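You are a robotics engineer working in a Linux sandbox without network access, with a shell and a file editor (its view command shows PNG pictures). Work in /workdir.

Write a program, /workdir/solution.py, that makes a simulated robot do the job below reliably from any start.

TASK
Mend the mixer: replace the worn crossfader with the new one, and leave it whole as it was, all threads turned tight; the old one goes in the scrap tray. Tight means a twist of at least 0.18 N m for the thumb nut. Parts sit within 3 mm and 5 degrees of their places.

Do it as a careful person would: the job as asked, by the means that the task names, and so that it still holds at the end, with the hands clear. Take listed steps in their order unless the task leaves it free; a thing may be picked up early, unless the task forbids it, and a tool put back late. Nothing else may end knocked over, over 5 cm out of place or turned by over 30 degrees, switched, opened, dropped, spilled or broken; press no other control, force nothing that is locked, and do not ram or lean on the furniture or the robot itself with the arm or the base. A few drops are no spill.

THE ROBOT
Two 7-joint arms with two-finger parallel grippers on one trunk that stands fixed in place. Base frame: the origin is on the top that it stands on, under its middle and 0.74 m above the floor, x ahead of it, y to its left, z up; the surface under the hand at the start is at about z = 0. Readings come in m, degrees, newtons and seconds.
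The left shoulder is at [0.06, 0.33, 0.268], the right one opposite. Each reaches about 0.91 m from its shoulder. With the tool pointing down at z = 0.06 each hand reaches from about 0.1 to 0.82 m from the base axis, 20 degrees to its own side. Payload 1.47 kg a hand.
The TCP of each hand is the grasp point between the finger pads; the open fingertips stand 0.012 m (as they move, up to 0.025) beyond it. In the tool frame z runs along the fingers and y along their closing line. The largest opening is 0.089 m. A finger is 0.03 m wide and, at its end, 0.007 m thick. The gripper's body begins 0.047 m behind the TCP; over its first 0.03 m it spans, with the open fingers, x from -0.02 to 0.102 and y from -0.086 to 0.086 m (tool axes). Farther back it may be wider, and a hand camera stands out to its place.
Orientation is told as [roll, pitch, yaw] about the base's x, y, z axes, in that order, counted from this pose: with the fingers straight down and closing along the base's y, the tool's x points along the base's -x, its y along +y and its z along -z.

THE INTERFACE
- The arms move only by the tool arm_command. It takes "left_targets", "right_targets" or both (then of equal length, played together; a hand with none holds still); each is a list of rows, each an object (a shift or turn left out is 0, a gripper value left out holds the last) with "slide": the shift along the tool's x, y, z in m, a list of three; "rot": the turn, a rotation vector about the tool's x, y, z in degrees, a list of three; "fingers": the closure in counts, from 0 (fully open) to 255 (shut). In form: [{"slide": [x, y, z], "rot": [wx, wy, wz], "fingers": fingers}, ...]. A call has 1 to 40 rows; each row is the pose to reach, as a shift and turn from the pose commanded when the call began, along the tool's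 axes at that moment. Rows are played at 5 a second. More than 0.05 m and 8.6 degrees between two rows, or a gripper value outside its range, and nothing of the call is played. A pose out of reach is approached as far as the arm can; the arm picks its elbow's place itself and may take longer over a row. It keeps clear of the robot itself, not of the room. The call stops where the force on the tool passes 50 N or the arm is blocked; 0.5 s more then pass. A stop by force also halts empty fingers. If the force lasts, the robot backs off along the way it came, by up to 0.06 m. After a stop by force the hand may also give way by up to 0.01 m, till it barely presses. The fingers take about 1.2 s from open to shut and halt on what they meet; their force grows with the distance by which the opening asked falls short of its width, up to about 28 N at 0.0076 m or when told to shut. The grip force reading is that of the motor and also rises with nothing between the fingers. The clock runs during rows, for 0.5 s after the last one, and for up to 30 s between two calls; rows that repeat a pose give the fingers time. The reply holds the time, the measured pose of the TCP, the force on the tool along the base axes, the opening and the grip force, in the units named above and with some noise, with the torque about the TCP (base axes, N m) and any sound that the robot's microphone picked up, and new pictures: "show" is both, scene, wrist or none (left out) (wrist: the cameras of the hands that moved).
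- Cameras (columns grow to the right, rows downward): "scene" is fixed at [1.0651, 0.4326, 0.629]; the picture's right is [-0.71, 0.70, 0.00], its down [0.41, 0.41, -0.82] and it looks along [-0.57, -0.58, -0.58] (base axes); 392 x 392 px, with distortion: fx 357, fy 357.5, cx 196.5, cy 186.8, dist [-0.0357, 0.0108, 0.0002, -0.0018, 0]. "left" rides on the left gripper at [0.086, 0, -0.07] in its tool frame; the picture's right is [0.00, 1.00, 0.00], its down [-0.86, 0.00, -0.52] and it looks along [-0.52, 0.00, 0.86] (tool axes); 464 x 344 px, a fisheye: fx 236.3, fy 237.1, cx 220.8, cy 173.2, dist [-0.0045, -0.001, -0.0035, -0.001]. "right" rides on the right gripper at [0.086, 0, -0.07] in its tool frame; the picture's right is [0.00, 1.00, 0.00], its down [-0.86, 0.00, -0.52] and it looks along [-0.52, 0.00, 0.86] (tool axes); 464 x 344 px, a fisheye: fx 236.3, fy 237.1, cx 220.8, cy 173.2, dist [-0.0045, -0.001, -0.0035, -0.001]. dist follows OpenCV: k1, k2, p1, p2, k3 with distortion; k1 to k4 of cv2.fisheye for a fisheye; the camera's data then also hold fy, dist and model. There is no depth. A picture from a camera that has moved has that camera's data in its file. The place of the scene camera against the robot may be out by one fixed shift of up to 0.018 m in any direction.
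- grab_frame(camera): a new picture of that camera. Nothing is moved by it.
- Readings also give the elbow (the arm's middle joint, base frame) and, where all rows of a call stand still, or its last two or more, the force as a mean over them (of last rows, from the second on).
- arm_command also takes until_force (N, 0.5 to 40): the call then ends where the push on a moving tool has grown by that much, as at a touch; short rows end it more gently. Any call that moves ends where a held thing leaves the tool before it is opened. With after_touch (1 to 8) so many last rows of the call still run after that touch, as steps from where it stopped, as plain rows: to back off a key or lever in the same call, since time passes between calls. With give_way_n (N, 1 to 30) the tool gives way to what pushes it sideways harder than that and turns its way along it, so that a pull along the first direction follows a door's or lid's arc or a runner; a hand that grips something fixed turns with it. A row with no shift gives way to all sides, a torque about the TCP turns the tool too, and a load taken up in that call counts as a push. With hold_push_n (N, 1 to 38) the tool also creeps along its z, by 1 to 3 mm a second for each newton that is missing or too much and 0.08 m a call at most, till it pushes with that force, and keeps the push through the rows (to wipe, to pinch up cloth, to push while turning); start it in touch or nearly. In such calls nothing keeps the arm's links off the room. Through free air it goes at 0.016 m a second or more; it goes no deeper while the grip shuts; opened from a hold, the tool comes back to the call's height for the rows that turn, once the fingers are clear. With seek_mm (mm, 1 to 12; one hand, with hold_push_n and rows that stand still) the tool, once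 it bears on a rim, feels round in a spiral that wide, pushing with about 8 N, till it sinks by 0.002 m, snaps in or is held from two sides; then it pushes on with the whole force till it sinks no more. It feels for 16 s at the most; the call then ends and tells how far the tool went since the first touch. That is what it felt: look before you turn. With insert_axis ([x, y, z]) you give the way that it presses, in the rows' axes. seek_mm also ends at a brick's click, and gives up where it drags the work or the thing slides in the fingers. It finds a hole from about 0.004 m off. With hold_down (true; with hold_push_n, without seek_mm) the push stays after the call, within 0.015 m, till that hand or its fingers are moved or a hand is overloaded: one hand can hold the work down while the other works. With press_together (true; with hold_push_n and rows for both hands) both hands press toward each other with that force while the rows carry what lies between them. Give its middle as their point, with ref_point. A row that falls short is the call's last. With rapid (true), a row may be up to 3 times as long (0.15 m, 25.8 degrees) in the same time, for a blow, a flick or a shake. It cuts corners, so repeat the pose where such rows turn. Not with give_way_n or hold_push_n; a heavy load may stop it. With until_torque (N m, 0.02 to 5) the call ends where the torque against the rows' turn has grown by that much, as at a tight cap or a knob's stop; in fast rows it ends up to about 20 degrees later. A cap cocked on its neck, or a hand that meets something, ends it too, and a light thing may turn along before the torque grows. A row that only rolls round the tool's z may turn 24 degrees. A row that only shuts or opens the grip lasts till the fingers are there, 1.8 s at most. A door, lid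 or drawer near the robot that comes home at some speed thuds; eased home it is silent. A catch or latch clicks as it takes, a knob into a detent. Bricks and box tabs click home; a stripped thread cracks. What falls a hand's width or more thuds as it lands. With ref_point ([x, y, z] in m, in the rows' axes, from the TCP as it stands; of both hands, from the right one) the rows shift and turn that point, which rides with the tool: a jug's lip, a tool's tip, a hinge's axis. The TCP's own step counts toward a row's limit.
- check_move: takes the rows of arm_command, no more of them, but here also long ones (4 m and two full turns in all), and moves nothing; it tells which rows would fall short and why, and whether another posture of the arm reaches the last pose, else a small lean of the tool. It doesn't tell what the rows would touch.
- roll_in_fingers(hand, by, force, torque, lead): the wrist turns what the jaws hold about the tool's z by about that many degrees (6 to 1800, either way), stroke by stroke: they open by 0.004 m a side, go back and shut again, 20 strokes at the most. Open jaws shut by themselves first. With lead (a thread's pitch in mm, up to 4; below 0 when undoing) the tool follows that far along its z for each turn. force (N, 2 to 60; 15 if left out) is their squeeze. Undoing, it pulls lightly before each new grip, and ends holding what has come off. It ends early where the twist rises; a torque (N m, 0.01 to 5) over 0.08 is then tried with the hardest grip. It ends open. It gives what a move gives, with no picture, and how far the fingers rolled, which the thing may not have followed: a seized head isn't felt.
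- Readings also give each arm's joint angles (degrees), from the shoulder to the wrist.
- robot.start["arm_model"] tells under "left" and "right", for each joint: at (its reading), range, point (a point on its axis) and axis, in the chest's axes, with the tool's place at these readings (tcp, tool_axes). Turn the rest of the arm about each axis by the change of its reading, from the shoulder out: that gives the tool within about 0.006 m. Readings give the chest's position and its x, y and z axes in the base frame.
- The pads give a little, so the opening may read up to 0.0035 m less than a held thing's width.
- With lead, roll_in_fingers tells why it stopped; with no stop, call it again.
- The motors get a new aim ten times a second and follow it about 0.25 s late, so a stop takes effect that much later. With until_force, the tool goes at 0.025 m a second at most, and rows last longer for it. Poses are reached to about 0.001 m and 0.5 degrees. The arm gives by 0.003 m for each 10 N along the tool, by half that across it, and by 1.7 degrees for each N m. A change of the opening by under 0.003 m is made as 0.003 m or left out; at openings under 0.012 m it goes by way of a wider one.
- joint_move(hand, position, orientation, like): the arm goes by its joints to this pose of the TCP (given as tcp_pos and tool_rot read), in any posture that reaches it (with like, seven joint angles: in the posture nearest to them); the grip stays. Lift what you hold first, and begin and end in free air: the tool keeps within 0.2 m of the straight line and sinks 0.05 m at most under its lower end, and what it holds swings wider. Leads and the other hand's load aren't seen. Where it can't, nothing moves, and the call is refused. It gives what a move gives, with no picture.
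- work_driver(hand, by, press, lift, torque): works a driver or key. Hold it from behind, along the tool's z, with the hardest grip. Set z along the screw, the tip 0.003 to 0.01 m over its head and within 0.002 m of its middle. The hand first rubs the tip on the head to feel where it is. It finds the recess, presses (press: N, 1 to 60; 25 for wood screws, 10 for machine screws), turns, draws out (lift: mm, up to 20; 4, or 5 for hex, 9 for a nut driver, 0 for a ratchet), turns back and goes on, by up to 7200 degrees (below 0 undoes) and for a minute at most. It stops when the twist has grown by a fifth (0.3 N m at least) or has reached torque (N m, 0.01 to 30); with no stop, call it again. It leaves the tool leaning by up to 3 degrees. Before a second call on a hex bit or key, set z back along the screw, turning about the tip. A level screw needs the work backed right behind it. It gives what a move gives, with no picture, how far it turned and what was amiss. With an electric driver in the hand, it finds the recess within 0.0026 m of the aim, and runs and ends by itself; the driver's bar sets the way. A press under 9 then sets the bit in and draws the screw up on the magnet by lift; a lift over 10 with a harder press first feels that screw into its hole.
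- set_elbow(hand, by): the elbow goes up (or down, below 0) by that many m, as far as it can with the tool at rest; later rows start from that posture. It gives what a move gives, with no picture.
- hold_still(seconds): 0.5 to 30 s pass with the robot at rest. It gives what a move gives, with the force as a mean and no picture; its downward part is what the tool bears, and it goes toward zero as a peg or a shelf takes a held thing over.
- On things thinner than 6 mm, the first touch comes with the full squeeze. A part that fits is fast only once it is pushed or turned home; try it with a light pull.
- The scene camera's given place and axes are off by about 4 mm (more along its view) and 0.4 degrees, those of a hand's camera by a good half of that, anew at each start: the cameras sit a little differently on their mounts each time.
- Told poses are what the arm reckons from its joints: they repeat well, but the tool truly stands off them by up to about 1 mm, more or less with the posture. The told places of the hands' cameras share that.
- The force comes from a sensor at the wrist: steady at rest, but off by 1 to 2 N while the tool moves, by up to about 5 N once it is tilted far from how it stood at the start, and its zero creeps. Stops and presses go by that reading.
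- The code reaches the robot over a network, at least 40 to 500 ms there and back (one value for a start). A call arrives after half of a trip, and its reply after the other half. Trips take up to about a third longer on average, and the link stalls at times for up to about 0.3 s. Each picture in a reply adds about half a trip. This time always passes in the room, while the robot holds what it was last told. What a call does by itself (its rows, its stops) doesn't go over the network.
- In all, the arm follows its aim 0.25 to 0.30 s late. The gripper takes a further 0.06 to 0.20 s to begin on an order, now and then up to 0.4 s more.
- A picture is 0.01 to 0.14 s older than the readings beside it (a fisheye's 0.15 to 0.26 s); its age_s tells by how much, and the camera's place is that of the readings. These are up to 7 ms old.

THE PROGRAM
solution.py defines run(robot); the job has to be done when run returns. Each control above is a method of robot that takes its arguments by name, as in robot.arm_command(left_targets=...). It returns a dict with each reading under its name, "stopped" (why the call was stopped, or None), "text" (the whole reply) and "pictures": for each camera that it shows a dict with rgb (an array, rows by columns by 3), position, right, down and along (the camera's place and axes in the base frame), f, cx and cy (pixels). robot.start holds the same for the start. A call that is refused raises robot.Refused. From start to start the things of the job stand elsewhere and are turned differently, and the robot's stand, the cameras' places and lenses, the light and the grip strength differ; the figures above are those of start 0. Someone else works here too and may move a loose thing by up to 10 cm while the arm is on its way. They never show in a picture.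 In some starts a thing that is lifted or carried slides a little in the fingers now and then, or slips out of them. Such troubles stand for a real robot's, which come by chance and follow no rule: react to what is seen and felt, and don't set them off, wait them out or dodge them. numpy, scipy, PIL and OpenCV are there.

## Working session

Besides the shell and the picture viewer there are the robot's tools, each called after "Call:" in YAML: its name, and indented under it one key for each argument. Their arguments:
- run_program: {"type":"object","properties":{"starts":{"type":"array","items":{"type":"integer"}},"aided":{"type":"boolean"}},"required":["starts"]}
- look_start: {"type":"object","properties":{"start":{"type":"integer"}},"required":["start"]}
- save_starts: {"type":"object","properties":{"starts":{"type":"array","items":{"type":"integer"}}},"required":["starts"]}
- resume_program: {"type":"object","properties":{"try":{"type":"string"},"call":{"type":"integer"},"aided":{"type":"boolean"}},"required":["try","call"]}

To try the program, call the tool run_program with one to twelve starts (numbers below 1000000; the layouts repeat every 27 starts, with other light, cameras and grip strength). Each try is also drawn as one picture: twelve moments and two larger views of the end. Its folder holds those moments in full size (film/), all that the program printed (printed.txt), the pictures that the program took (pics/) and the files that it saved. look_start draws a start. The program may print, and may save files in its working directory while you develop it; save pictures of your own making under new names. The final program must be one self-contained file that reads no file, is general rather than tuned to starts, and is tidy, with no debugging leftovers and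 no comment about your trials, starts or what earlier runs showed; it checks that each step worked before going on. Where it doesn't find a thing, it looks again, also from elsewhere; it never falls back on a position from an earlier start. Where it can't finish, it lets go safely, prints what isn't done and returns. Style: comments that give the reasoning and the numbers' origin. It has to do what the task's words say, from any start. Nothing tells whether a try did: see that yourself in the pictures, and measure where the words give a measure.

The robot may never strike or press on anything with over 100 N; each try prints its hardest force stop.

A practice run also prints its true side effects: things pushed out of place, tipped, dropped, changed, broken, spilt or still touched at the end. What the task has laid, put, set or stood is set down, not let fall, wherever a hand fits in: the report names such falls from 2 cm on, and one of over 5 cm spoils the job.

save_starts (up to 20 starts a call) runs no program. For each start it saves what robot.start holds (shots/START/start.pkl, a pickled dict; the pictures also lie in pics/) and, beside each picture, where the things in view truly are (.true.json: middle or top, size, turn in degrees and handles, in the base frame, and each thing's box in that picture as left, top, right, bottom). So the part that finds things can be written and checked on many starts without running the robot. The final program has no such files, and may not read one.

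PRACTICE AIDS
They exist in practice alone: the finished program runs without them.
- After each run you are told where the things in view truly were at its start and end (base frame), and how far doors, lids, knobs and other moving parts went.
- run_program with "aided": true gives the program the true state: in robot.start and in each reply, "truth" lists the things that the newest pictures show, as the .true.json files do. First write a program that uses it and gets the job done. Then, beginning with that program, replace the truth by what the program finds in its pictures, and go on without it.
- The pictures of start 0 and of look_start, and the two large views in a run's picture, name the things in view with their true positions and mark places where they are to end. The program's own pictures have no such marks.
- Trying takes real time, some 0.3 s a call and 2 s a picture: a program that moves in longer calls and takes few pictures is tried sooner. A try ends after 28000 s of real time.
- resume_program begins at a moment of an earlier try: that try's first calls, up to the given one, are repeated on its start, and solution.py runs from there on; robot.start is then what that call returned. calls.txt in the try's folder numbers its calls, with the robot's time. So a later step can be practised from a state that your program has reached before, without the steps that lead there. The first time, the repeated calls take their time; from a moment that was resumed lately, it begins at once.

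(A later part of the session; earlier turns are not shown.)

View /workdir/v/a.png

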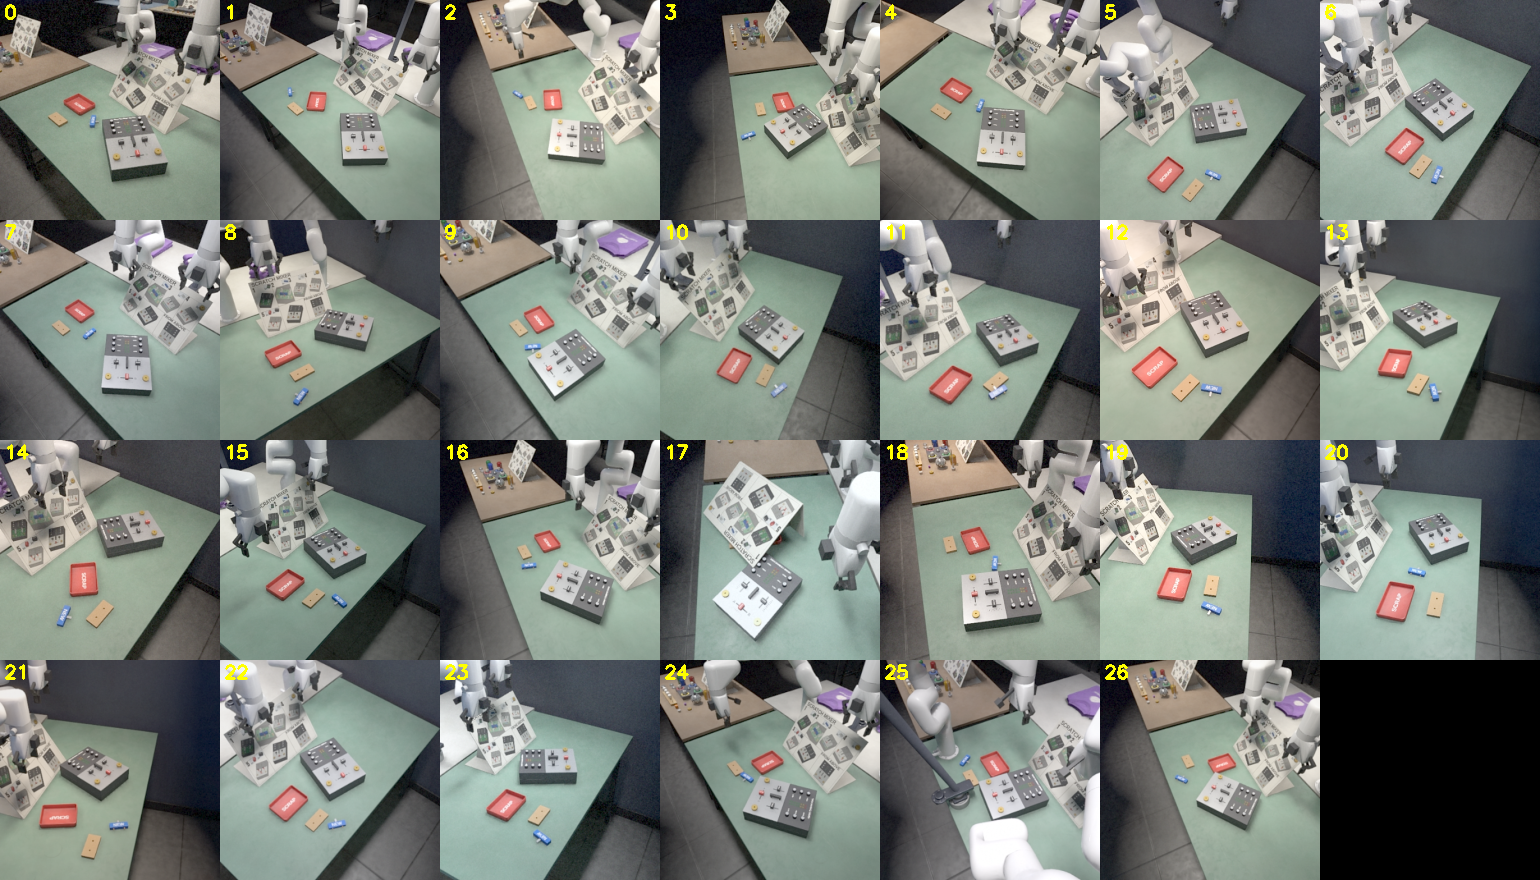

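```bash
cd /workdir; wc -l dev/src/*.py; cat dev/src/a_geometry.py dev/src/b_robot_model.py
```

```text
  164 dev/src/a_geometry.py
   85 dev/src/b_robot_model.py
  231 dev/src/c_vision.py
  240 dev/src/d_things.py
  162 dev/src/e_arm.py
  371 dev/src/f_scene.py
  570 dev/src/g_job.py
 1823 total
"""Replace the worn crossfader of the scratch mixer.

The order is the leaflet's: caps, thumb nuts and plate come off, the worn fader goes
into the scrap tray, the new one goes in, then plate, nuts and caps go back on.

Every thing is looked at just before it is handled, and every grasp and path is checked
against a model of the scene made of boxes. Fits are found by touch. A step that goes
wrong raises Trouble and is begun again from what the cameras then show.

Lengths are mm, angles degrees, forces N, torques N m. A pose is a 4 x 4 matrix.
"""
from functools import cached_property, lru_cache
from itertools import islice, product

import cv2
import numpy as np
from scipy.spatial.transform import Rotation


class Trouble(Exception):
    """A step did not go as meant; it may be tried again."""


class GiveUp(Exception):
    """The job cannot be finished."""


# ------------------------------------------------------------------------ geometry

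X, Y, Z = np.eye(3)
norm = np.linalg.norm


def unit(v):
    return v / np.maximum(norm(v, axis=-1, keepdims=True), 1e-9)


def pose(place=(0, 0, 0), axes=np.eye(3)):
    T = np.eye(4)
    T[:3, :3], T[:3, 3] = axes, place
    return T


def turn(axis, degrees=1.0):
    return pose(axes=cv2.Rodrigues(np.radians(degrees * np.asarray(axis, float)))[0])


def at(x, y, z=0, yaw=0):
    return pose((x, y, z)) @ turn(Z, yaw)


def inv(T):
    return pose(-T[:3, :3].T @ T[:3, 3], T[:3, :3].T)


def apply(T, points):
    return np.asarray(points) @ T[:3, :3].T + T[:3, 3]


def rotvec(T):
    return Rotation.from_matrix(T[:3, :3]).as_rotvec(degrees=True)


def yaw_of(T):
    return np.degrees(np.arctan2(T[1, 0], T[0, 0]))


def angle(u, v):
    return np.degrees(np.arccos(np.clip(unit(u) @ unit(v), -1, 1)))


def apart(A, B):
    return norm(A[:3, 3] - B[:3, 3])


def raised(T, by):
    return pose(Z * by) @ T


def backed(T, by):
    """A tool pose drawn back along its fingers."""
    return T @ pose(Z * -by)


def ramp(values, zero, one):
    return np.clip((values - zero) / (one - zero), 0, 1)


class Shape:
    """Boxes, each wrapped in a pad, and balls that cover their surfaces."""

    def __init__(self, frames=(), halves=(), pads=(), balls=()):
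        self.frames = np.reshape(frames, (-1, 4, 4))  # these map the world into each box
        self.halves = np.reshape(halves, (-1, 3))
        self.pads = np.asarray(pads, float)
        self.balls = np.reshape(balls, (-1, 4))  # x, y, z, radius

    def __add__(self, other):
        return Shape(*(np.concatenate([getattr(self, name), getattr(other, name)])
                       for name in ('frames', 'halves', 'pads', 'balls')))

    def moved(self, T):
        balls = self.balls.copy()
        balls[:, :3] = apply(T, balls[:, :3])
        return Shape(self.frames @ inv(T), self.halves, self.pads, balls)

    def local(self, points):
        return self.frames[:, :3, :3] @ points.T + self.frames[:, :3, 3:]

    def depth(self, points):
        """Each point's distance from the shape, below 0 inside it."""
        q = np.abs(self.local(points)) - self.halves[..., None]
        d = np.sqrt((np.maximum(q, 0) ** 2).sum(1)) + np.minimum(q.max(1), 0)
        return (d - self.pads[:, None]).min(0, initial=1e3)

    def gap(self, other):
        return (other.depth(self.balls[:, :3]) - self.balls[:, 3]).min(initial=1e3)

    def bottom(self):
        return (self.balls[:, 2] - self.balls[:, 3]).min()

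    def top(self):
        return (self.balls[:, 2] + self.balls[:, 3]).max()

    def hides(self, eye, points, grow=0):
        """Which points lie behind the shape as seen from the eye (a point on it does not)."""
        hidden = np.zeros(len(points), bool)
        end = 1 - 2 / norm(points - eye, axis=1)
        for frame, half in zip(self.frames, self.halves + self.pads[:, None] + grow):
            start = apply(frame, eye)
            if np.any(np.abs(start) > half):
                way = apply(frame, points) - start + 1e-9
                a, b = (-half - start) / way, (half - start) / way
                hidden |= (np.maximum(np.minimum(a, b).max(1), 0)
                           < np.minimum(np.maximum(a, b).min(1), end))
        return hidden


def box(xs, ys, zs, pad=0, spacing=16):
    low, high = np.sort([xs, ys, zs], axis=1).T
    ticks = [np.linspace(a, b, int(np.ceil((b - a) / spacing)) + 1) for a, b in zip(low, high)]
    points = np.array(list(product(*ticks)))
    points = points[((points == low) | (points == high)).any(1)]
    return Shape(pose(-(low + high) / 2), (high - low) / 2, [pad],
                 np.c_[points, np.full(len(points), pad)])


def block(centre, size, **options):
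    return box(*[(c - s / 2, c + s / 2) for c, s in zip(centre, size)], **options)


def rod(a, b, radius):
    a, b = np.asarray(a, float), np.asarray(b, float)
    z = unit(b - a)
    x = np.eye(3)[np.argmin(np.abs(z))]
    x = unit(x - z * (x @ z))
    y = z[[1, 2, 0]] * x[[2, 0, 1]] - z[[2, 0, 1]] * x[[1, 2, 0]]
    points = np.linspace(a, b, int(2 * norm(b - a) / radius) + 2)
    return Shape(inv(pose((a + b) / 2, np.c_[x, y, z])), (0, 0, norm(b - a) / 2), [radius],
                 np.c_[points, np.full(len(points), radius)])


def union(shapes):
    return sum(shapes, Shape())


# ------------------------------------------------------------------ the robot's body

SHOULDER = {'left': np.array([60, 330, 268.0]), 'right': np.array([60, -330, 268.0])}
DOWN = np.diag([-1.0, 1, -1, 1])  # the tool's axes at roll, pitch, yaw = 0
CAMERA = np.array([86, 0, -70.0])  # the hand camera in the tool frame
OPEN = 88.7
# Link lengths, from robot.start["arm_model"].
UPPER_ARM, FOREARM, WRIST_OFFSET, WRIST_TO_TCP = 297.7, 351.2, 76, 247
FOLDED, REACH = 138, 632  # shoulder to wrist; near its ends, 125 and 649, the arm follows poorly
SPIN = 140  # the last joint turns further, but then the arm swings its elbow out


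def tip_length(opening):
    """How far the fingertips stand beyond the TCP: they swing forward as they close."""
    return np.interp(opening, [0, 12, 23, 33, 47, 68, OPEN],
                     [24.8, 25.6, 25.8, 25.2, 23.8, 19.9, 12.8])


@lru_cache(None)
def gripper_shape(opening):
    """The hand in its tool frame. All but the fingers' ends carry a pad for safety."""
    tip, y = tip_length(opening), opening / 2
    knuckle = max(58, y + 38)
    parts = [box((-20, 20), (-knuckle, knuckle), (-50, -85), pad=4, spacing=22),
             box((-12, 12), (-22, 22), (-80, -140), pad=30, spacing=30),
             box((70, 102), (-17, 17), (-52, -88), pad=5, spacing=20),
             box((30, 80), (-12, 12), (-85, -125), pad=8, spacing=25),
             rod(Z * -150, Z * -WRIST_TO_TCP, 50)]
    for side in (-1, 1):
        parts += [box((-15, 15), (side * y, side * (y + 7)), (tip, tip - 20), spacing=7.5),
                  box((-15, 15), (side * y, side * (y + 14)), (tip - 20, tip - 40), spacing=10),
                  box((-15, 15), (side * (y + 4), side * (y + 28)), (tip - 42, -50), pad=3)]
    return union(parts)


class Posture:
    """The elbow-up posture that the arm takes for a tool pose."""

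    def __init__(self, side, T):
        self.T, self.shoulder, z = T, SHOULDER[side], T[:3, 2]
        self.flange = T[:3, 3] - WRIST_TO_TCP * z
        back = self.shoulder - self.flange
        for _ in range(4):  # the wrist's offset points back along the forearm
            offset = unit(back - z * (back @ z))
            self.wrist = self.flange + WRIST_OFFSET * offset
            self.stretch = norm(self.wrist - self.shoulder)
            line = (self.wrist - self.shoulder) / self.stretch
            up = unit(Z - line * line[2])
            along = (UPPER_ARM ** 2 + self.stretch ** 2 - FOREARM ** 2) / (2 * self.stretch)
            self.elbow = (self.shoulder + along * line
                          + np.sqrt(max(UPPER_ARM ** 2 - along ** 2, 0)) * up)
            forearm = unit(self.elbow - self.wrist)
            # The forearm's axis passes the elbow 77.5 mm to the outside.
            back = 0.975 * forearm + 0.221 * unit(up - forearm * (up @ forearm))
        self.spin = np.degrees(np.arctan2(-back @ T[:3, 1], -back @ T[:3, 0]))
        self.bend = angle(-back, z)  # near 0 the wrist is singular
        # By check_move, the robot keeps these parts of a hand this far from the other shoulder.
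        keep = (self.flange, 200), (apply(T, CAMERA), 180), (T[:3, 3], 215)
        self.room = min(np.hypot(x - self.shoulder[0], y + self.shoulder[1]) - far for (x, y, _), far in keep)

    def possible(self, slack=0):
        return (FOLDED - slack < self.stretch < REACH + slack and abs(self.spin) < SPIN + 2 * slack
                and 22 - slack < self.bend < 150 and self.room > -slack)

    def effort(self):
        """A cost that favours an upright tool, a bent arm and a centred last joint."""
        return (angle(self.T[:3, 2], -Z) + max(self.stretch - 600, 260 - self.stretch, 0) / 5
                + (self.spin / 50) ** 2)

    def shape(self, opening, elbow=None):
        elbow = self.elbow if elbow is None else elbow
        return (gripper_shape(round(opening)).moved(self.T) + rod(self.flange, self.wrist, 50)
                + rod(self.wrist, elbow, 52) + rod(elbow, (elbow + self.shoulder) / 2, 56))


def tool_axes(yaw, tilt=0):
    """Fingers down, then tilted about their closing line; a tilt above 0 lifts the camera."""
    return turn(Z, yaw) @ turn(Y, tilt) @ DOWN


# The arms' columns, and the pole with its clamp that stands between them.
STAND = union([rod(s * (1, 1, 0), s, 65) for s in SHOULDER.values()]
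              + [rod((0, 0, 0), (-130, 0, 700), 30), box((-90, 60), (-35, 35), (0, 70), pad=5)])
```

```bash
cd /workdir; cat dev/src/c_vision.py dev/src/d_things.py
```

```text
# -------------------------------------------------------------------------- pictures

def table_tint(rgb):
    """The table's colour as log ratios red / green and blue / green: the white balance."""
    f = cv2.GaussianBlur(rgb.astype(np.float32), (0, 0), 1.5) + 4
    tints = np.log(f[..., ::2] / f[..., 1:2])[f[..., 1] > 50]
    tint = np.array([-0.2, -0.17])  # the usual grey green
    for radius in (0.2, 0.12, 0.08):
        near = tints[norm(tints - tint, axis=1) < radius]
        if len(near) > 500:
            tint = np.median(near, axis=0)
    return tint


class View:
    """One picture, where it was taken from, and what of the robot stood in its way."""

    def __init__(self, picture, mount, tint, screen):
        u, _, v = np.linalg.svd(np.transpose([picture[k] for k in ('right', 'down', 'along')]))
        self.T = pose(np.multiply(picture['position'], 1000), u @ v) @ mount
        self.rgb, self.tint, self.screen = picture['rgb'], tint, screen
        self.focal = np.array([picture['f'], picture['fy']])
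        self.centre = np.array([picture['cx'], picture['cy']])
        self.dist, self.fisheye = picture['dist'], picture['model'] == 'fisheye'
        self.glaring = (self.rgb[..., 1] > 245).mean() > 0.3  # too bright to tell colours

    def project(self, points):
        x, y, z = apply(inv(self.T), points).T
        k = self.dist
        if self.fisheye:
            r = np.hypot(x, y) + 1e-9
            t = np.arctan2(r, z)
            scale = t * np.polyval([k[3], k[2], k[1], k[0], 1], t * t) / r
        else:
            z = np.maximum(z, 1)
            scale = np.polyval([k[4], k[1], k[0], 1], np.minimum((x * x + y * y) / z ** 2, 2)) / z
        return np.c_[x, y] * scale[:, None] * self.focal + self.centre

    def sees(self, points, things=Shape()):
        uv, eye = self.project(points), self.T[:3, 3]
        seen = ((uv > 3) & (uv < np.subtract(self.rgb.shape[1::-1], 4))).all(1)
        if self.fisheye:  # the lens leaves the picture's corners black
            seen &= norm((uv - self.centre) / self.focal, axis=1) < 1.03
        inside = points[seen]
        seen[seen] = ~(self.screen.hides(eye, inside, grow=2) | things.hides(eye, inside))
        return seen

    def sample(self, channel, uv):
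        uv = uv.astype(np.float32)
        return cv2.remap(self.channels[channel], uv[..., 0], uv[..., 1], cv2.INTER_LINEAR,
                         borderMode=cv2.BORDER_REPLICATE)

    def read(self, channel, points):
        return self.sample(channel, self.project(points)[None])[0]

    @cached_property
    def channels(self):
        """How much each pixel looks like each material, from 0 to 1, and its brightness.

        Colours are log ratios against the table's, so that light and shade drop out.
        In (warm, cool): grey is (0.23, 0.16), paper (0.27, 0.05), wood (0.5, -0.2),
        brass (0.5, -0.8), red (1.3, 0.1) and blue (-0.5, 0.8).
        """
        f = cv2.GaussianBlur(self.rgb.astype(np.float32), (0, 0), 0.7) + 4
        warm, cool = np.moveaxis(np.log(f[..., ::2] / f[..., 1:2]) - self.tint, 2, 0)
        warm, cool, grey = warm.astype(np.float32), cool.astype(np.float32), f.mean(2)
        table = ramp(np.hypot(warm, cool), 0.2, 0.11)
        lit = grey[(table > 0.5) & (grey > 40)]
        level = float(np.median(lit)) if len(lit) > 500 else 110.0
        shade = np.log(grey / level + 0.1) - 0.1
        table *= ramp(shade, -1.5, -1.1)
        plain = ramp(np.hypot(warm - 0.23, cool - 0.13), 0.22, 0.12)
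        coloured = ramp(shade, -1.9, -1.5)  # in the black, colour is only noise
        glare = 0.5 * ramp(shade, 0.25, 0.45) * (1 - table)  # shiny faces turn white: no vote either way
        shade_around, table_around = (cv2.morphologyEx(c, cv2.MORPH_CLOSE, np.ones((55, 55)))
                                      for c in (shade, table))
        return {
            'shade': shade,
            'table': table,
            'plain': plain,
            'light': ramp(shade, -0.6, 0.6),
            'paper': ramp(np.hypot(warm - 0.27, cool - 0.04), 0.2, 0.1) * ramp(shade, -0.7, -0.3),
            'red': ramp(warm + cool, 0.45, 0.95) * ramp(warm, 0.4, 0.7) * coloured,
            'brass': np.maximum(ramp(-cool, 0.05, 0.5) * ramp(warm, 0.05, 0.25) * coloured, glare),
            'brown': ramp(warm - cool, 0.25, 0.55) * ramp(warm, 1.05, 0.85) * coloured,
            'blue': np.maximum(ramp(cool - warm, 0.15, 0.6) * coloured, glare),
            'black': np.maximum(ramp(shade_around - shade, 0.35, 0.95), plain * table_around),
        }


def plan_view(views, channels, xs, ys, z, things):
    """Maps of the plane at height z: +1 for each view that shows the material, -1 if not."""
    points = np.stack(np.broadcast_arrays(xs[:, None], ys[None], z), -1).reshape(-1, 3)
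    maps = {channel: np.zeros((len(xs), len(ys)), np.float32) for channel in channels}
    for view in [view for view in views if not view.glaring] or views:
        seen = view.sees(points, things).reshape(len(xs), len(ys))
        uv = view.project(points).reshape(len(xs), len(ys), 2)
        for channel in channels:
            maps[channel] += seen * (2 * view.sample(channel, uv) - 1)
    return maps


def sweep(views, pattern, centre, radius, step, yaws, floor=0, things=Shape(), count=4):
    """The places on a level where a pattern fits the views best, as (score, pose).

    A pattern is a list of (material, height, points, weight): a weight above 0 wants
    that material at those points, one below 0 wants anything else.
    """
    n = int(radius / step)
    rim = int(max(norm(points, axis=1).max() for _, _, points, _ in pattern) / step) + 1
    xs, ys = (c + step * np.arange(-n - rim, n + rim + 1) for c in centre[:2])
    maps = {z: plan_view(views, {c for c, h, _, _ in pattern if h == z}, xs, ys, floor + z, things)
            for z in {z for _, z, _, _ in pattern}}
    scores = np.zeros((len(yaws), 2 * n + 1, 2 * n + 1), np.float32)
    for score, yaw in zip(scores, yaws):
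        for channel, z, points, weight in pattern:
            votes = maps[z][channel] * (weight / len(points))
            for i, j in np.rint(points @ turn(Z, -yaw)[:2, :2] / step).astype(int) + rim:
                score += votes[i:i + 2 * n + 1, j:j + 2 * n + 1]
    best, found = scores.max(0) / sum(abs(weight) for *_, weight in pattern), []
    for _ in range(count):
        i, j = np.unravel_index(best.argmax(), best.shape)
        found.append((best[i, j], at(xs[rim + i], ys[rim + j], floor, yaws[scores[:, i, j].argmax()])))
        best[max(i - rim // 2, 0):i + rim // 2 + 1, max(j - rim // 2, 0):j + rim // 2 + 1] = -9
    return found


def patch(xs, ys, step):
    """Points that fill a rectangle."""
    return np.array(list(product(*(np.linspace(a, b, int((b - a) / step) + 1) for a, b in (xs, ys)))))


def corners(x, y, length, width):
    return [(x + i * length / 2, y + j * width / 2) for i, j in ((-1, -1), (1, -1), (1, 1), (-1, 1))]


def circle(x, y, radius, sides=12, start=0):
    a = np.radians(start + np.arange(sides) * 360 / sides)
    return np.c_[x + radius * np.cos(a), y + radius * np.sin(a)]


def edges(polygon, z=None, step=5, skip=()):
    """Points along a polygon's sides, each with its side's direction (n x 6).

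    Counterclockwise from the camera, it is brighter within than without.
    """
    polygon = np.array(polygon, float) if z is None else np.c_[polygon, np.full(len(polygon), z)]
    found = []
    for i, (a, b) in enumerate(zip(polygon, np.roll(polygon, -1, axis=0))):
        n = max(int(norm(b - a) / step), 1)
        if i not in skip:
            found += [np.r_[a + (b - a) * (k + 0.5) / n, unit(b - a)] for k in range(n)]
    return np.array(found)


def border(length, width, step, y=0):
    return edges(corners(0, y, length, width), 0, step)[:, :2]


def find_steps(view, channel, points, ways, radius):
    """Looks across each projected edge point for the channel's step, within radius pixels."""
    uv = view.project(points)
    along = view.project(points + 0.1 * ways) - uv
    along /= norm(along, axis=1, keepdims=True) + 1e-9
    out = along[:, ::-1] * (-1, 1)
    offsets = np.arange(-radius - 1.5, radius + 1.6, 0.5)
    line = uv[:, None] + offsets[:, None] * out[:, None]
    profile, shade = (sum(view.sample(name, line + k * along[:, None]) for k in (-1, 0, 1)) / 3
                      for name in (channel, 'shade'))
    if channel == 'shade':  # a blurred edge lies halfway in brightness, not in its log
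        profile = np.exp(shade - shade.max(1, keepdims=True))
    elif channel == 'brass':  # a nut's side is too dark to have a colour, so its lit top is used
        lit = profile * np.exp(shade)
        profile = lit / (lit.max(1, keepdims=True) + 1e-6) * profile.max(1, keepdims=True)
    steps, offsets = profile[:, :-4] - profile[:, 4:], offsets[2:-2]
    k = np.argmax(steps[:, 1:-1] * np.exp(-0.5 * (offsets[1:-1] / radius) ** 2), axis=1) + 1
    a, b, c = (steps[np.arange(len(k)), k + i] for i in (-1, 0, 1))
    offset = offsets[k] + 0.25 * np.clip((a - c) / np.minimum(a - 2 * b + c, -1e-6), -1, 1)
    return uv + out * offset[:, None], out, (b >= a) & (b >= c) & (b > 0.13)


LEVEL = (6, 6, 0, 0, 0, 4)  # how far a thing that stands level may be off: mm and degrees
MOUNT = (2.5, 2.5, 3, 0.25, 0.25, 0.25)  # the same for a hand's camera, from the task's text


def fit(views, outline, T, channel='shade', spread=LEVEL, things=lambda T: Shape(),
        radii=(8, 6, 4, 2.5, 2, 2), mount=False, within=1):
    """Moves a model until its edges lie on those in the views.

    outline(view, T) gives the model's edges in its own frame. With mount, the views'
    common camera is corrected too. Returns the pose, the share of the visible edge
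    points that match, their number, and the camera's correction.
    """
    def moved(v):
        return pose(v[:3]) @ turn(v[3:])

    def errors(v):
        for view, told in zip(views, cameras):
            view.T = told @ moved(v[6:])
        model = pose(v[:3]) @ T @ pose(axes=(inv(T) @ turn(v[3:6]) @ T)[:3, :3])
        return model, np.concatenate([((view.project(apply(model, own)) - uv) * out).sum(1)
                                      for view, own, uv, out in matches] + [np.zeros(0)])

    cameras, matches, visible = [view.T for view in views], [], 0
    scale = np.r_[spread, np.multiply(MOUNT, mount)]
    free, v = np.flatnonzero(scale), np.zeros(12)
    model, error = errors(v)
    for radius in radii:
        matches, visible, around = [], 0, things(model)
        for view in views:
            own = outline(view, model)
            own = own[view.sees(apply(model, own[:, :3]), around)]
            if len(own):
                uv, out, good = find_steps(view, channel, apply(model, own[:, :3]),
                                           own[:, 3:] @ model[:3, :3].T, radius)
                matches.append((view, own[good, :3], uv[good], out[good]))
                visible += len(own)
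        for _ in range(3):  # Gauss-Newton; wrong matches weigh little, and spread is a prior
            error = errors(v)[1]
            slope = np.transpose([errors(v + 0.01 * scale * np.eye(12)[i])[1] - error
                                  for i in free]) / 0.01
            weighted = slope.T / (1 + (3 * error / radius) ** 2)
            v[free] -= scale[free] * np.linalg.solve(weighted @ slope + np.eye(len(free)),
                                                     weighted @ error + v[free] / scale[free])
        model, error = errors(v)
    for view, told in zip(views, cameras):
        view.T = told
    matched = int((np.abs(error) < within).sum())
    return model, matched / max(visible, 1), matched, moved(v[6:])


# ------------------------------------------------------------------------ the things
# Sizes were measured in calibrated pictures. The mixer's frame has its origin on the table
# under its middle; x runs along the crossfader and y towards the knobs.

KNOBS = [(x, y) for x in (-62, 62) for y in (39.4, 70.3, 101.2)]
STUDS = [(-76, -92), (76, -92)]
CHANNELS = [(-46, -26), (46, -26)]
SOCKET = (0, -90)
BOARD, PANEL, DECK = 46, 74, 75  # heights of the circuit board, the knobs' panel, the plate
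PLATE_SEAT = at(0, -62, DECK - 1.5)

MIXER = union(
    [box((-100, 100), (-135, 135), (0, BOARD), spacing=30),
     box((-100, 100), (11, 135), (BOARD, PANEL), spacing=30),
     box((-100, 100), (-135, -131), (BOARD, 72), spacing=30)]
    + [box((x, 0.96 * x), (-135, 11), (BOARD, 72), spacing=30) for x in (-100, 100)]
    + [block((x, y, 82), (13, 13, 16)) for x, y in KNOBS]
    + [block((x, y, 59), (15, 17, 26)) + block((x, y, 77), (5, 5, 11)) for x, y in STUDS]
    + [block((x, y, 57), (15.5, 64, 23)) + block((x, y, 78), (2, 8, 18)) for x, y in CHANNELS]
    + [block((x, SOCKET[1], 53), (6, 26, 14)) for x in (-40, 40)])

PLATE_EDGES = np.vstack(
    [edges(corners(0, 0, 200, 146), 1.5), edges(corners(0, -28, 52, 4)[::-1], 1.5, 4)]
    + [edges(corners(x, y + 62, 4, 52)[::-1], 1.5, 4) for x, y in CHANNELS])
KNOB_EDGES = np.vstack([edges(circle(x, y, 6.3, 8), 90) for x, y in KNOBS])
CLOSED_EDGES = np.vstack([KNOB_EDGES, PLATE_EDGES + np.r_[PLATE_SEAT[:3, 3], 0, 0, 0]])
INSIDE_EDGES = np.vstack([KNOB_EDGES] + [edges(circle(x, y, 8.4, 6, 30), 72, 4) for x, y in STUDS]
                         + [edges(corners(x, y, 15.5, 64), 68.5, 4) for x, y in CHANNELS])
WALL_EDGES = np.vstack([edges([(-95, 5), (95, 5), (95, -131), (-95, -131)], 72, skip=[0]),
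                        edges([(-100, 5), (-100, -135), (100, -135), (100, 5)], 72, skip=[3]),
                        edges([(-94, 11), (94, 11)], PANEL, skip=[1])])


def open_edges(view, T):
    """Of the case's rims only those show well that have a dark face in view below them."""
    towards = unit(apply(inv(T), view.T[:3, 3]) - WALL_EDGES[:, :3])
    facing = (towards * np.cross(WALL_EDGES[:, 3:], Z)).sum(1) > 0.1
    return np.vstack([INSIDE_EDGES, WALL_EDGES[facing]])


PANEL_PATTERN = [('plain', 75, patch((-90, 90), (20, 125), 22), 1.5),
                 ('light', 75, patch((-90, 90), (20, 125), 22), -1),
                 ('light', 90, np.array(KNOBS), 0.6),
                 ('light', 75, border(224, 294, 30), -1),
                 ('table', 40, border(290, 360, 40), 1.5)]
CLOSED_PATTERN = PANEL_PATTERN + [
    ('plain', 75, patch((-92, 92), (-127, 3), 20), 1.5), ('light', 75, patch((-92, 92), (-127, 3), 20), 2.5),
    ('brass', 85, np.vstack([circle(x, y, 7, 4) for x, y in STUDS]), 1)]
OPEN_PATTERN = PANEL_PATTERN + [
    ('light', 70, np.array(list(product((-46, 46), range(-52, 1, 13)))), 1), ('brass', 70, np.array(STUDS), 0.5),
    ('plain', 46, patch((-60, 60), (-110, -60), 20), -1), ('light', 70, border(194, 264, 25), -1.5)]

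TRAY = union([box((-75, 75), (-55, 55), (0, 4), spacing=30)]
             + [box((x, x), (-55, 55), (0, 28), pad=3, spacing=30) for x in (-73, 73)]
             + [box((-75, 75), (y, y), (0, 28), pad=3, spacing=30) for y in (-53, 53)])
TRAY_FLOOR = 4
TRAY_PATTERN = [('red', 30, border(140, 100, 14), 2), ('red', 30, border(110, 70, 18), 1),
                ('red', 30, border(168, 128, 16), -2)]
BLOCK = box((-50, 50), (-25, 25), (0, 12), pad=2, spacing=30)
BLOCK_PATTERN = [('brown', 14, patch((-44, 44), (-19, 19), 11), 3),
                 ('brown', 14, border(118, 68, 14), -2), ('table', 0, border(140, 90, 20), 1)]
# The leaflet is a sheet of 420 x 297 that leans back by 27 degrees on a prop.
LEAFLET = (box((-210, 210), (0, 4), (0, 297), pad=12, spacing=60).moved(at(0, -96) @ turn(X, -27))
           + box((-210, 210), (0, 96), (0, 170), pad=12, spacing=60))
LEAFLET_PATTERN = [('table', 0, patch((-200, 200), (-112, -112), 25), 1),
                   ('table', 0, patch((-200, 200), (-150, -150), 25), 0.5)]
for height in (10, 70, 130, 190, 250):
    sheet = (height * 0.51 - 96,) * 2
    LEAFLET_PATTERN += [('paper', height, patch((-200, 200), sheet, 25), 0.5),
                        ('table', height, patch((-200, 200), sheet, 40), -0.3),
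                        ('paper', height, patch((-228, 228), sheet, 456), -0.3)]


TABLE = box((-1000, 2000), (-1500, 1500), (-200, 0), spacing=3000)
TILTS = (0, 8, -8, 16, -16, 24, -24, 32, -32)


class Grip:
    """A way to hold a part: the tool's pose in the part's frame, and the width it reads."""

    def __init__(self, tool, width, tilt, plan=None):
        self.tool, self.width, self.tilt = tool, width, tilt
        self.opening = min(width + 14, OPEN)
        self.plan = plan or self  # the grip as it was meant, which all choices go by


class Part:
    """Something to take off or put on. Its frame lies in the middle of its main body.

    half: half that body's size. inset: how far above its bottom the fingers end.
    entry: how far above its seat it first meets what it fits on.
    """
    rests = [np.eye(4)]
    yaws = (0, 180)  # the turns that leave it the same
    distance = 150  # for a close look
    sure = 0.65  # a score from which no other pose need be tried
    rounding = 0  # how much smaller its outline looks than its box

    def __init__(self, name, colour, seat):
        self.name, self.colour, self.seat = name, colour, seat
        self.T, self.fitted = None, True
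        self.settled = False  # it was set down, or seen closely, at T

    @property
    def toppled(self):
        """Does it lie so that no grip from above can put it on its seat?"""
        return self.T[2, 2] < 0.7

    def span(self, axis):
        """The width and the middle that the fingers find along one of its axes."""
        return 2 * np.abs(axis) @ self.half, np.zeros(3)

    def rest_of(self, T):
        return max(self.rests, key=lambda rest: rest[2, :3] @ T[2, :3])

    def lying(self, x, y, floor, yaw, rest):
        return at(x, y, floor - self.shape.moved(rest).bottom(), yaw) @ rest

    def grip(self, rest, yaw, tilt):
        axes = tool_axes(yaw, tilt)
        width, middle = self.span((inv(rest) @ axes)[:3, 1])
        # Tilted, the 30 mm wide finger dips a corner; moved on a little it covers more.
        lean = np.sin(np.radians(tilt))
        low = self.inset - np.abs(rest[2, :3]) @ self.half + 15 * abs(lean)
        tip = apply(rest, middle) + Z * low + 12 * lean * tool_axes(yaw)[:3, 0]
        return Grip(inv(rest) @ backed(pose(tip) @ axes, tip_length(width)), width, tilt)

    def grips(self, T):
        return [self.grip(self.rest_of(T), yaw, tilt) for yaw in (0, 90, 180, 270) for tilt in TILTS]

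    def vertices(self, T):
        return np.array(list(product((-1, 1), repeat=3))) * (self.half - self.rounding)

    def outline(self, view, T):
        vertices = self.vertices(T)
        uv = view.project(apply(T, vertices)).astype(np.float32)
        return edges(vertices[cv2.convexHull(uv, clockwise=True, returnPoints=False)[:, 0]], step=2.5)

    def pattern(self):
        return [(self.colour, 10, circle(0, 0, 5, 6), 2), (self.colour, 10, circle(0, 0, 22), -1)]

    def marks(self, view, T):
        """How well the marks that tell its ends apart agree with a pose."""
        return 0


class Cap(Part):
    half, inset, entry, rounding, sure = np.array([11, 7, 8.5]), 2.5, 9, 0.6, 0.9
    shape = block((0, 0, 0), 2 * half, spacing=8)
    rests = [turn(X, a) for a in (0, 90, 180, 270)] + [turn(Y, a) for a in (90, 270)]

    def marks(self, view, T):
        """A white line runs along its top."""
        if T[:3, 2] @ unit(view.T[:3, 3] - T[:3, 3]) < 0.25:
            return 0
        line, *sides = (view.read('shade', apply(T, [(x, y, 8.5) for x in range(-7, 8, 2)]))
                        for y in (0, -3.5, 3.5))
        return np.clip(np.median(line - np.maximum(*sides)) - 0.15, -0.15, 0.3)


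class Nut(Part):
    """A twelve-sided disc, 10 mm thick, on a collar."""
    half, inset, entry, sure = np.array([12.4, 12.4, 7.5]), 2.5, 8, 0.85
    shape = block((0, 0, 0), 2 * half, spacing=9)
    rests = [turn(X, a) for a in (0, 90, 180, 270)]
    climb, thread = 0.8 / 360, 6 * 360  # per degree; the stud holds six turns
    undone = 0  # degrees from tight

    def tool_at(self, grip, yaw, more=0):
        """The tool's pose on the nut as it stands on its thread, or when undone by more."""
        return raised(self.T, max(self.undone + more, 0) * self.climb) @ turn(Z, yaw) @ grip.tool

    def grips(self, T):
        if abs(T[2, 2]) < 0.7:
            return super().grips(T)
        return [self.grip(self.rest_of(T), yaw, tilt) for yaw in range(0, 360, 30) for tilt in TILTS]

    def span(self, axis):
        return (15 if abs(axis[2]) > 0.7 else 24.8), np.zeros(3)

    def vertices(self, T):
        """Lying flat, only the disc's upper face is lit well enough to be seen."""
        rings = [(12.5, 7.5), (12.5, -2.5), (7.2, -7.5)]
        if abs(T[2, 2]) > 0.7:
            rings = [rings[int(T[2, 2] < 0)]]
        return np.array([(x, y, z) for radius, z in rings for x, y in circle(0, 0, radius, 24)])

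    def marks(self, view, T):
        """Its hole is dark. Upside down, the collar lifts that off the middle of the disc."""
        if abs(T[2, 2]) < 0.7:
            return 0.1
        end = 7.5 * np.sign(T[2, 2])
        hole, rim = (view.read('shade', apply(T, np.c_[circle(0, 0, r), np.full(12, end)])) for r in (0.6, 3.6))
        return np.clip(0.3 * (np.sort(rim)[1] - hole.mean()), -0.15, 0.3)


class Plate(Part):
    half, inset, entry = np.array([100, 73, 1.5]), 10.5, 15
    shape = block((0, 0, 0), 2 * half, spacing=20) + box((-5, 5), (10, 60), (1.5, 25))
    yaws, distance = (0,), 230

    def span(self, axis):
        return 10, np.array([0, 24, 0])  # the handle's end nearest to the plate's middle

    def grips(self, T):
        return [self.grip(np.eye(4), yaw, tilt) for yaw in (90, 270) for tilt in TILTS]

    def outline(self, view, T):
        return PLATE_EDGES

    def pattern(self):
        face = patch((-92, 92), (-65, 65), 22)
        return [('plain', 3, face, 2), ('light', 3, face, 1), ('plain', 3, border(222, 168, 20), -2),
                ('light', 15, patch((0, 0), (15, 55), 10), -0.7)]


class Fader(Part):
    half, inset, entry = np.array([38, 9, 11]), 5, 16
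    shape = union([block((0, 0, 0), 2 * half, spacing=10), box((-4, 4), (-1, 1), (11, 29.5))]
                  + [block((x, 0, -14.25), (4, 4, 6.5)) for x in (-22, 22)])
    rests = [turn(X, 90), np.eye(4), turn(X, 270)]
    distance, sure = 180, 0.95
    toppled = False  # the hands can turn it over between them

    def span(self, axis):
        if abs(axis[2]) > 0.7:  # from between its pins to the lever's tip
            return 40.5, Z * 9.25
        return super().span(axis)

    def pattern(self):
        return [(self.colour, 14, patch((-32, 32), (-5, 5), 8), 2),
                (self.colour, 14, border(98, 50, 12), -1.5)]

    def marks(self, view, T):
        """The grey lever stands on one side, two brass pins on the other."""
        lever = view.read('plain', apply(T, [(x, 0, z) for x in (-2, 0, 2) for z in (19, 22, 25, 28)]))
        pins = view.read('brass', apply(T, [(x, 0, z) for x in (-22, 22) for z in (-14, -16)]))
        return 0.3 * (lever.mean() + pins.mean())
```

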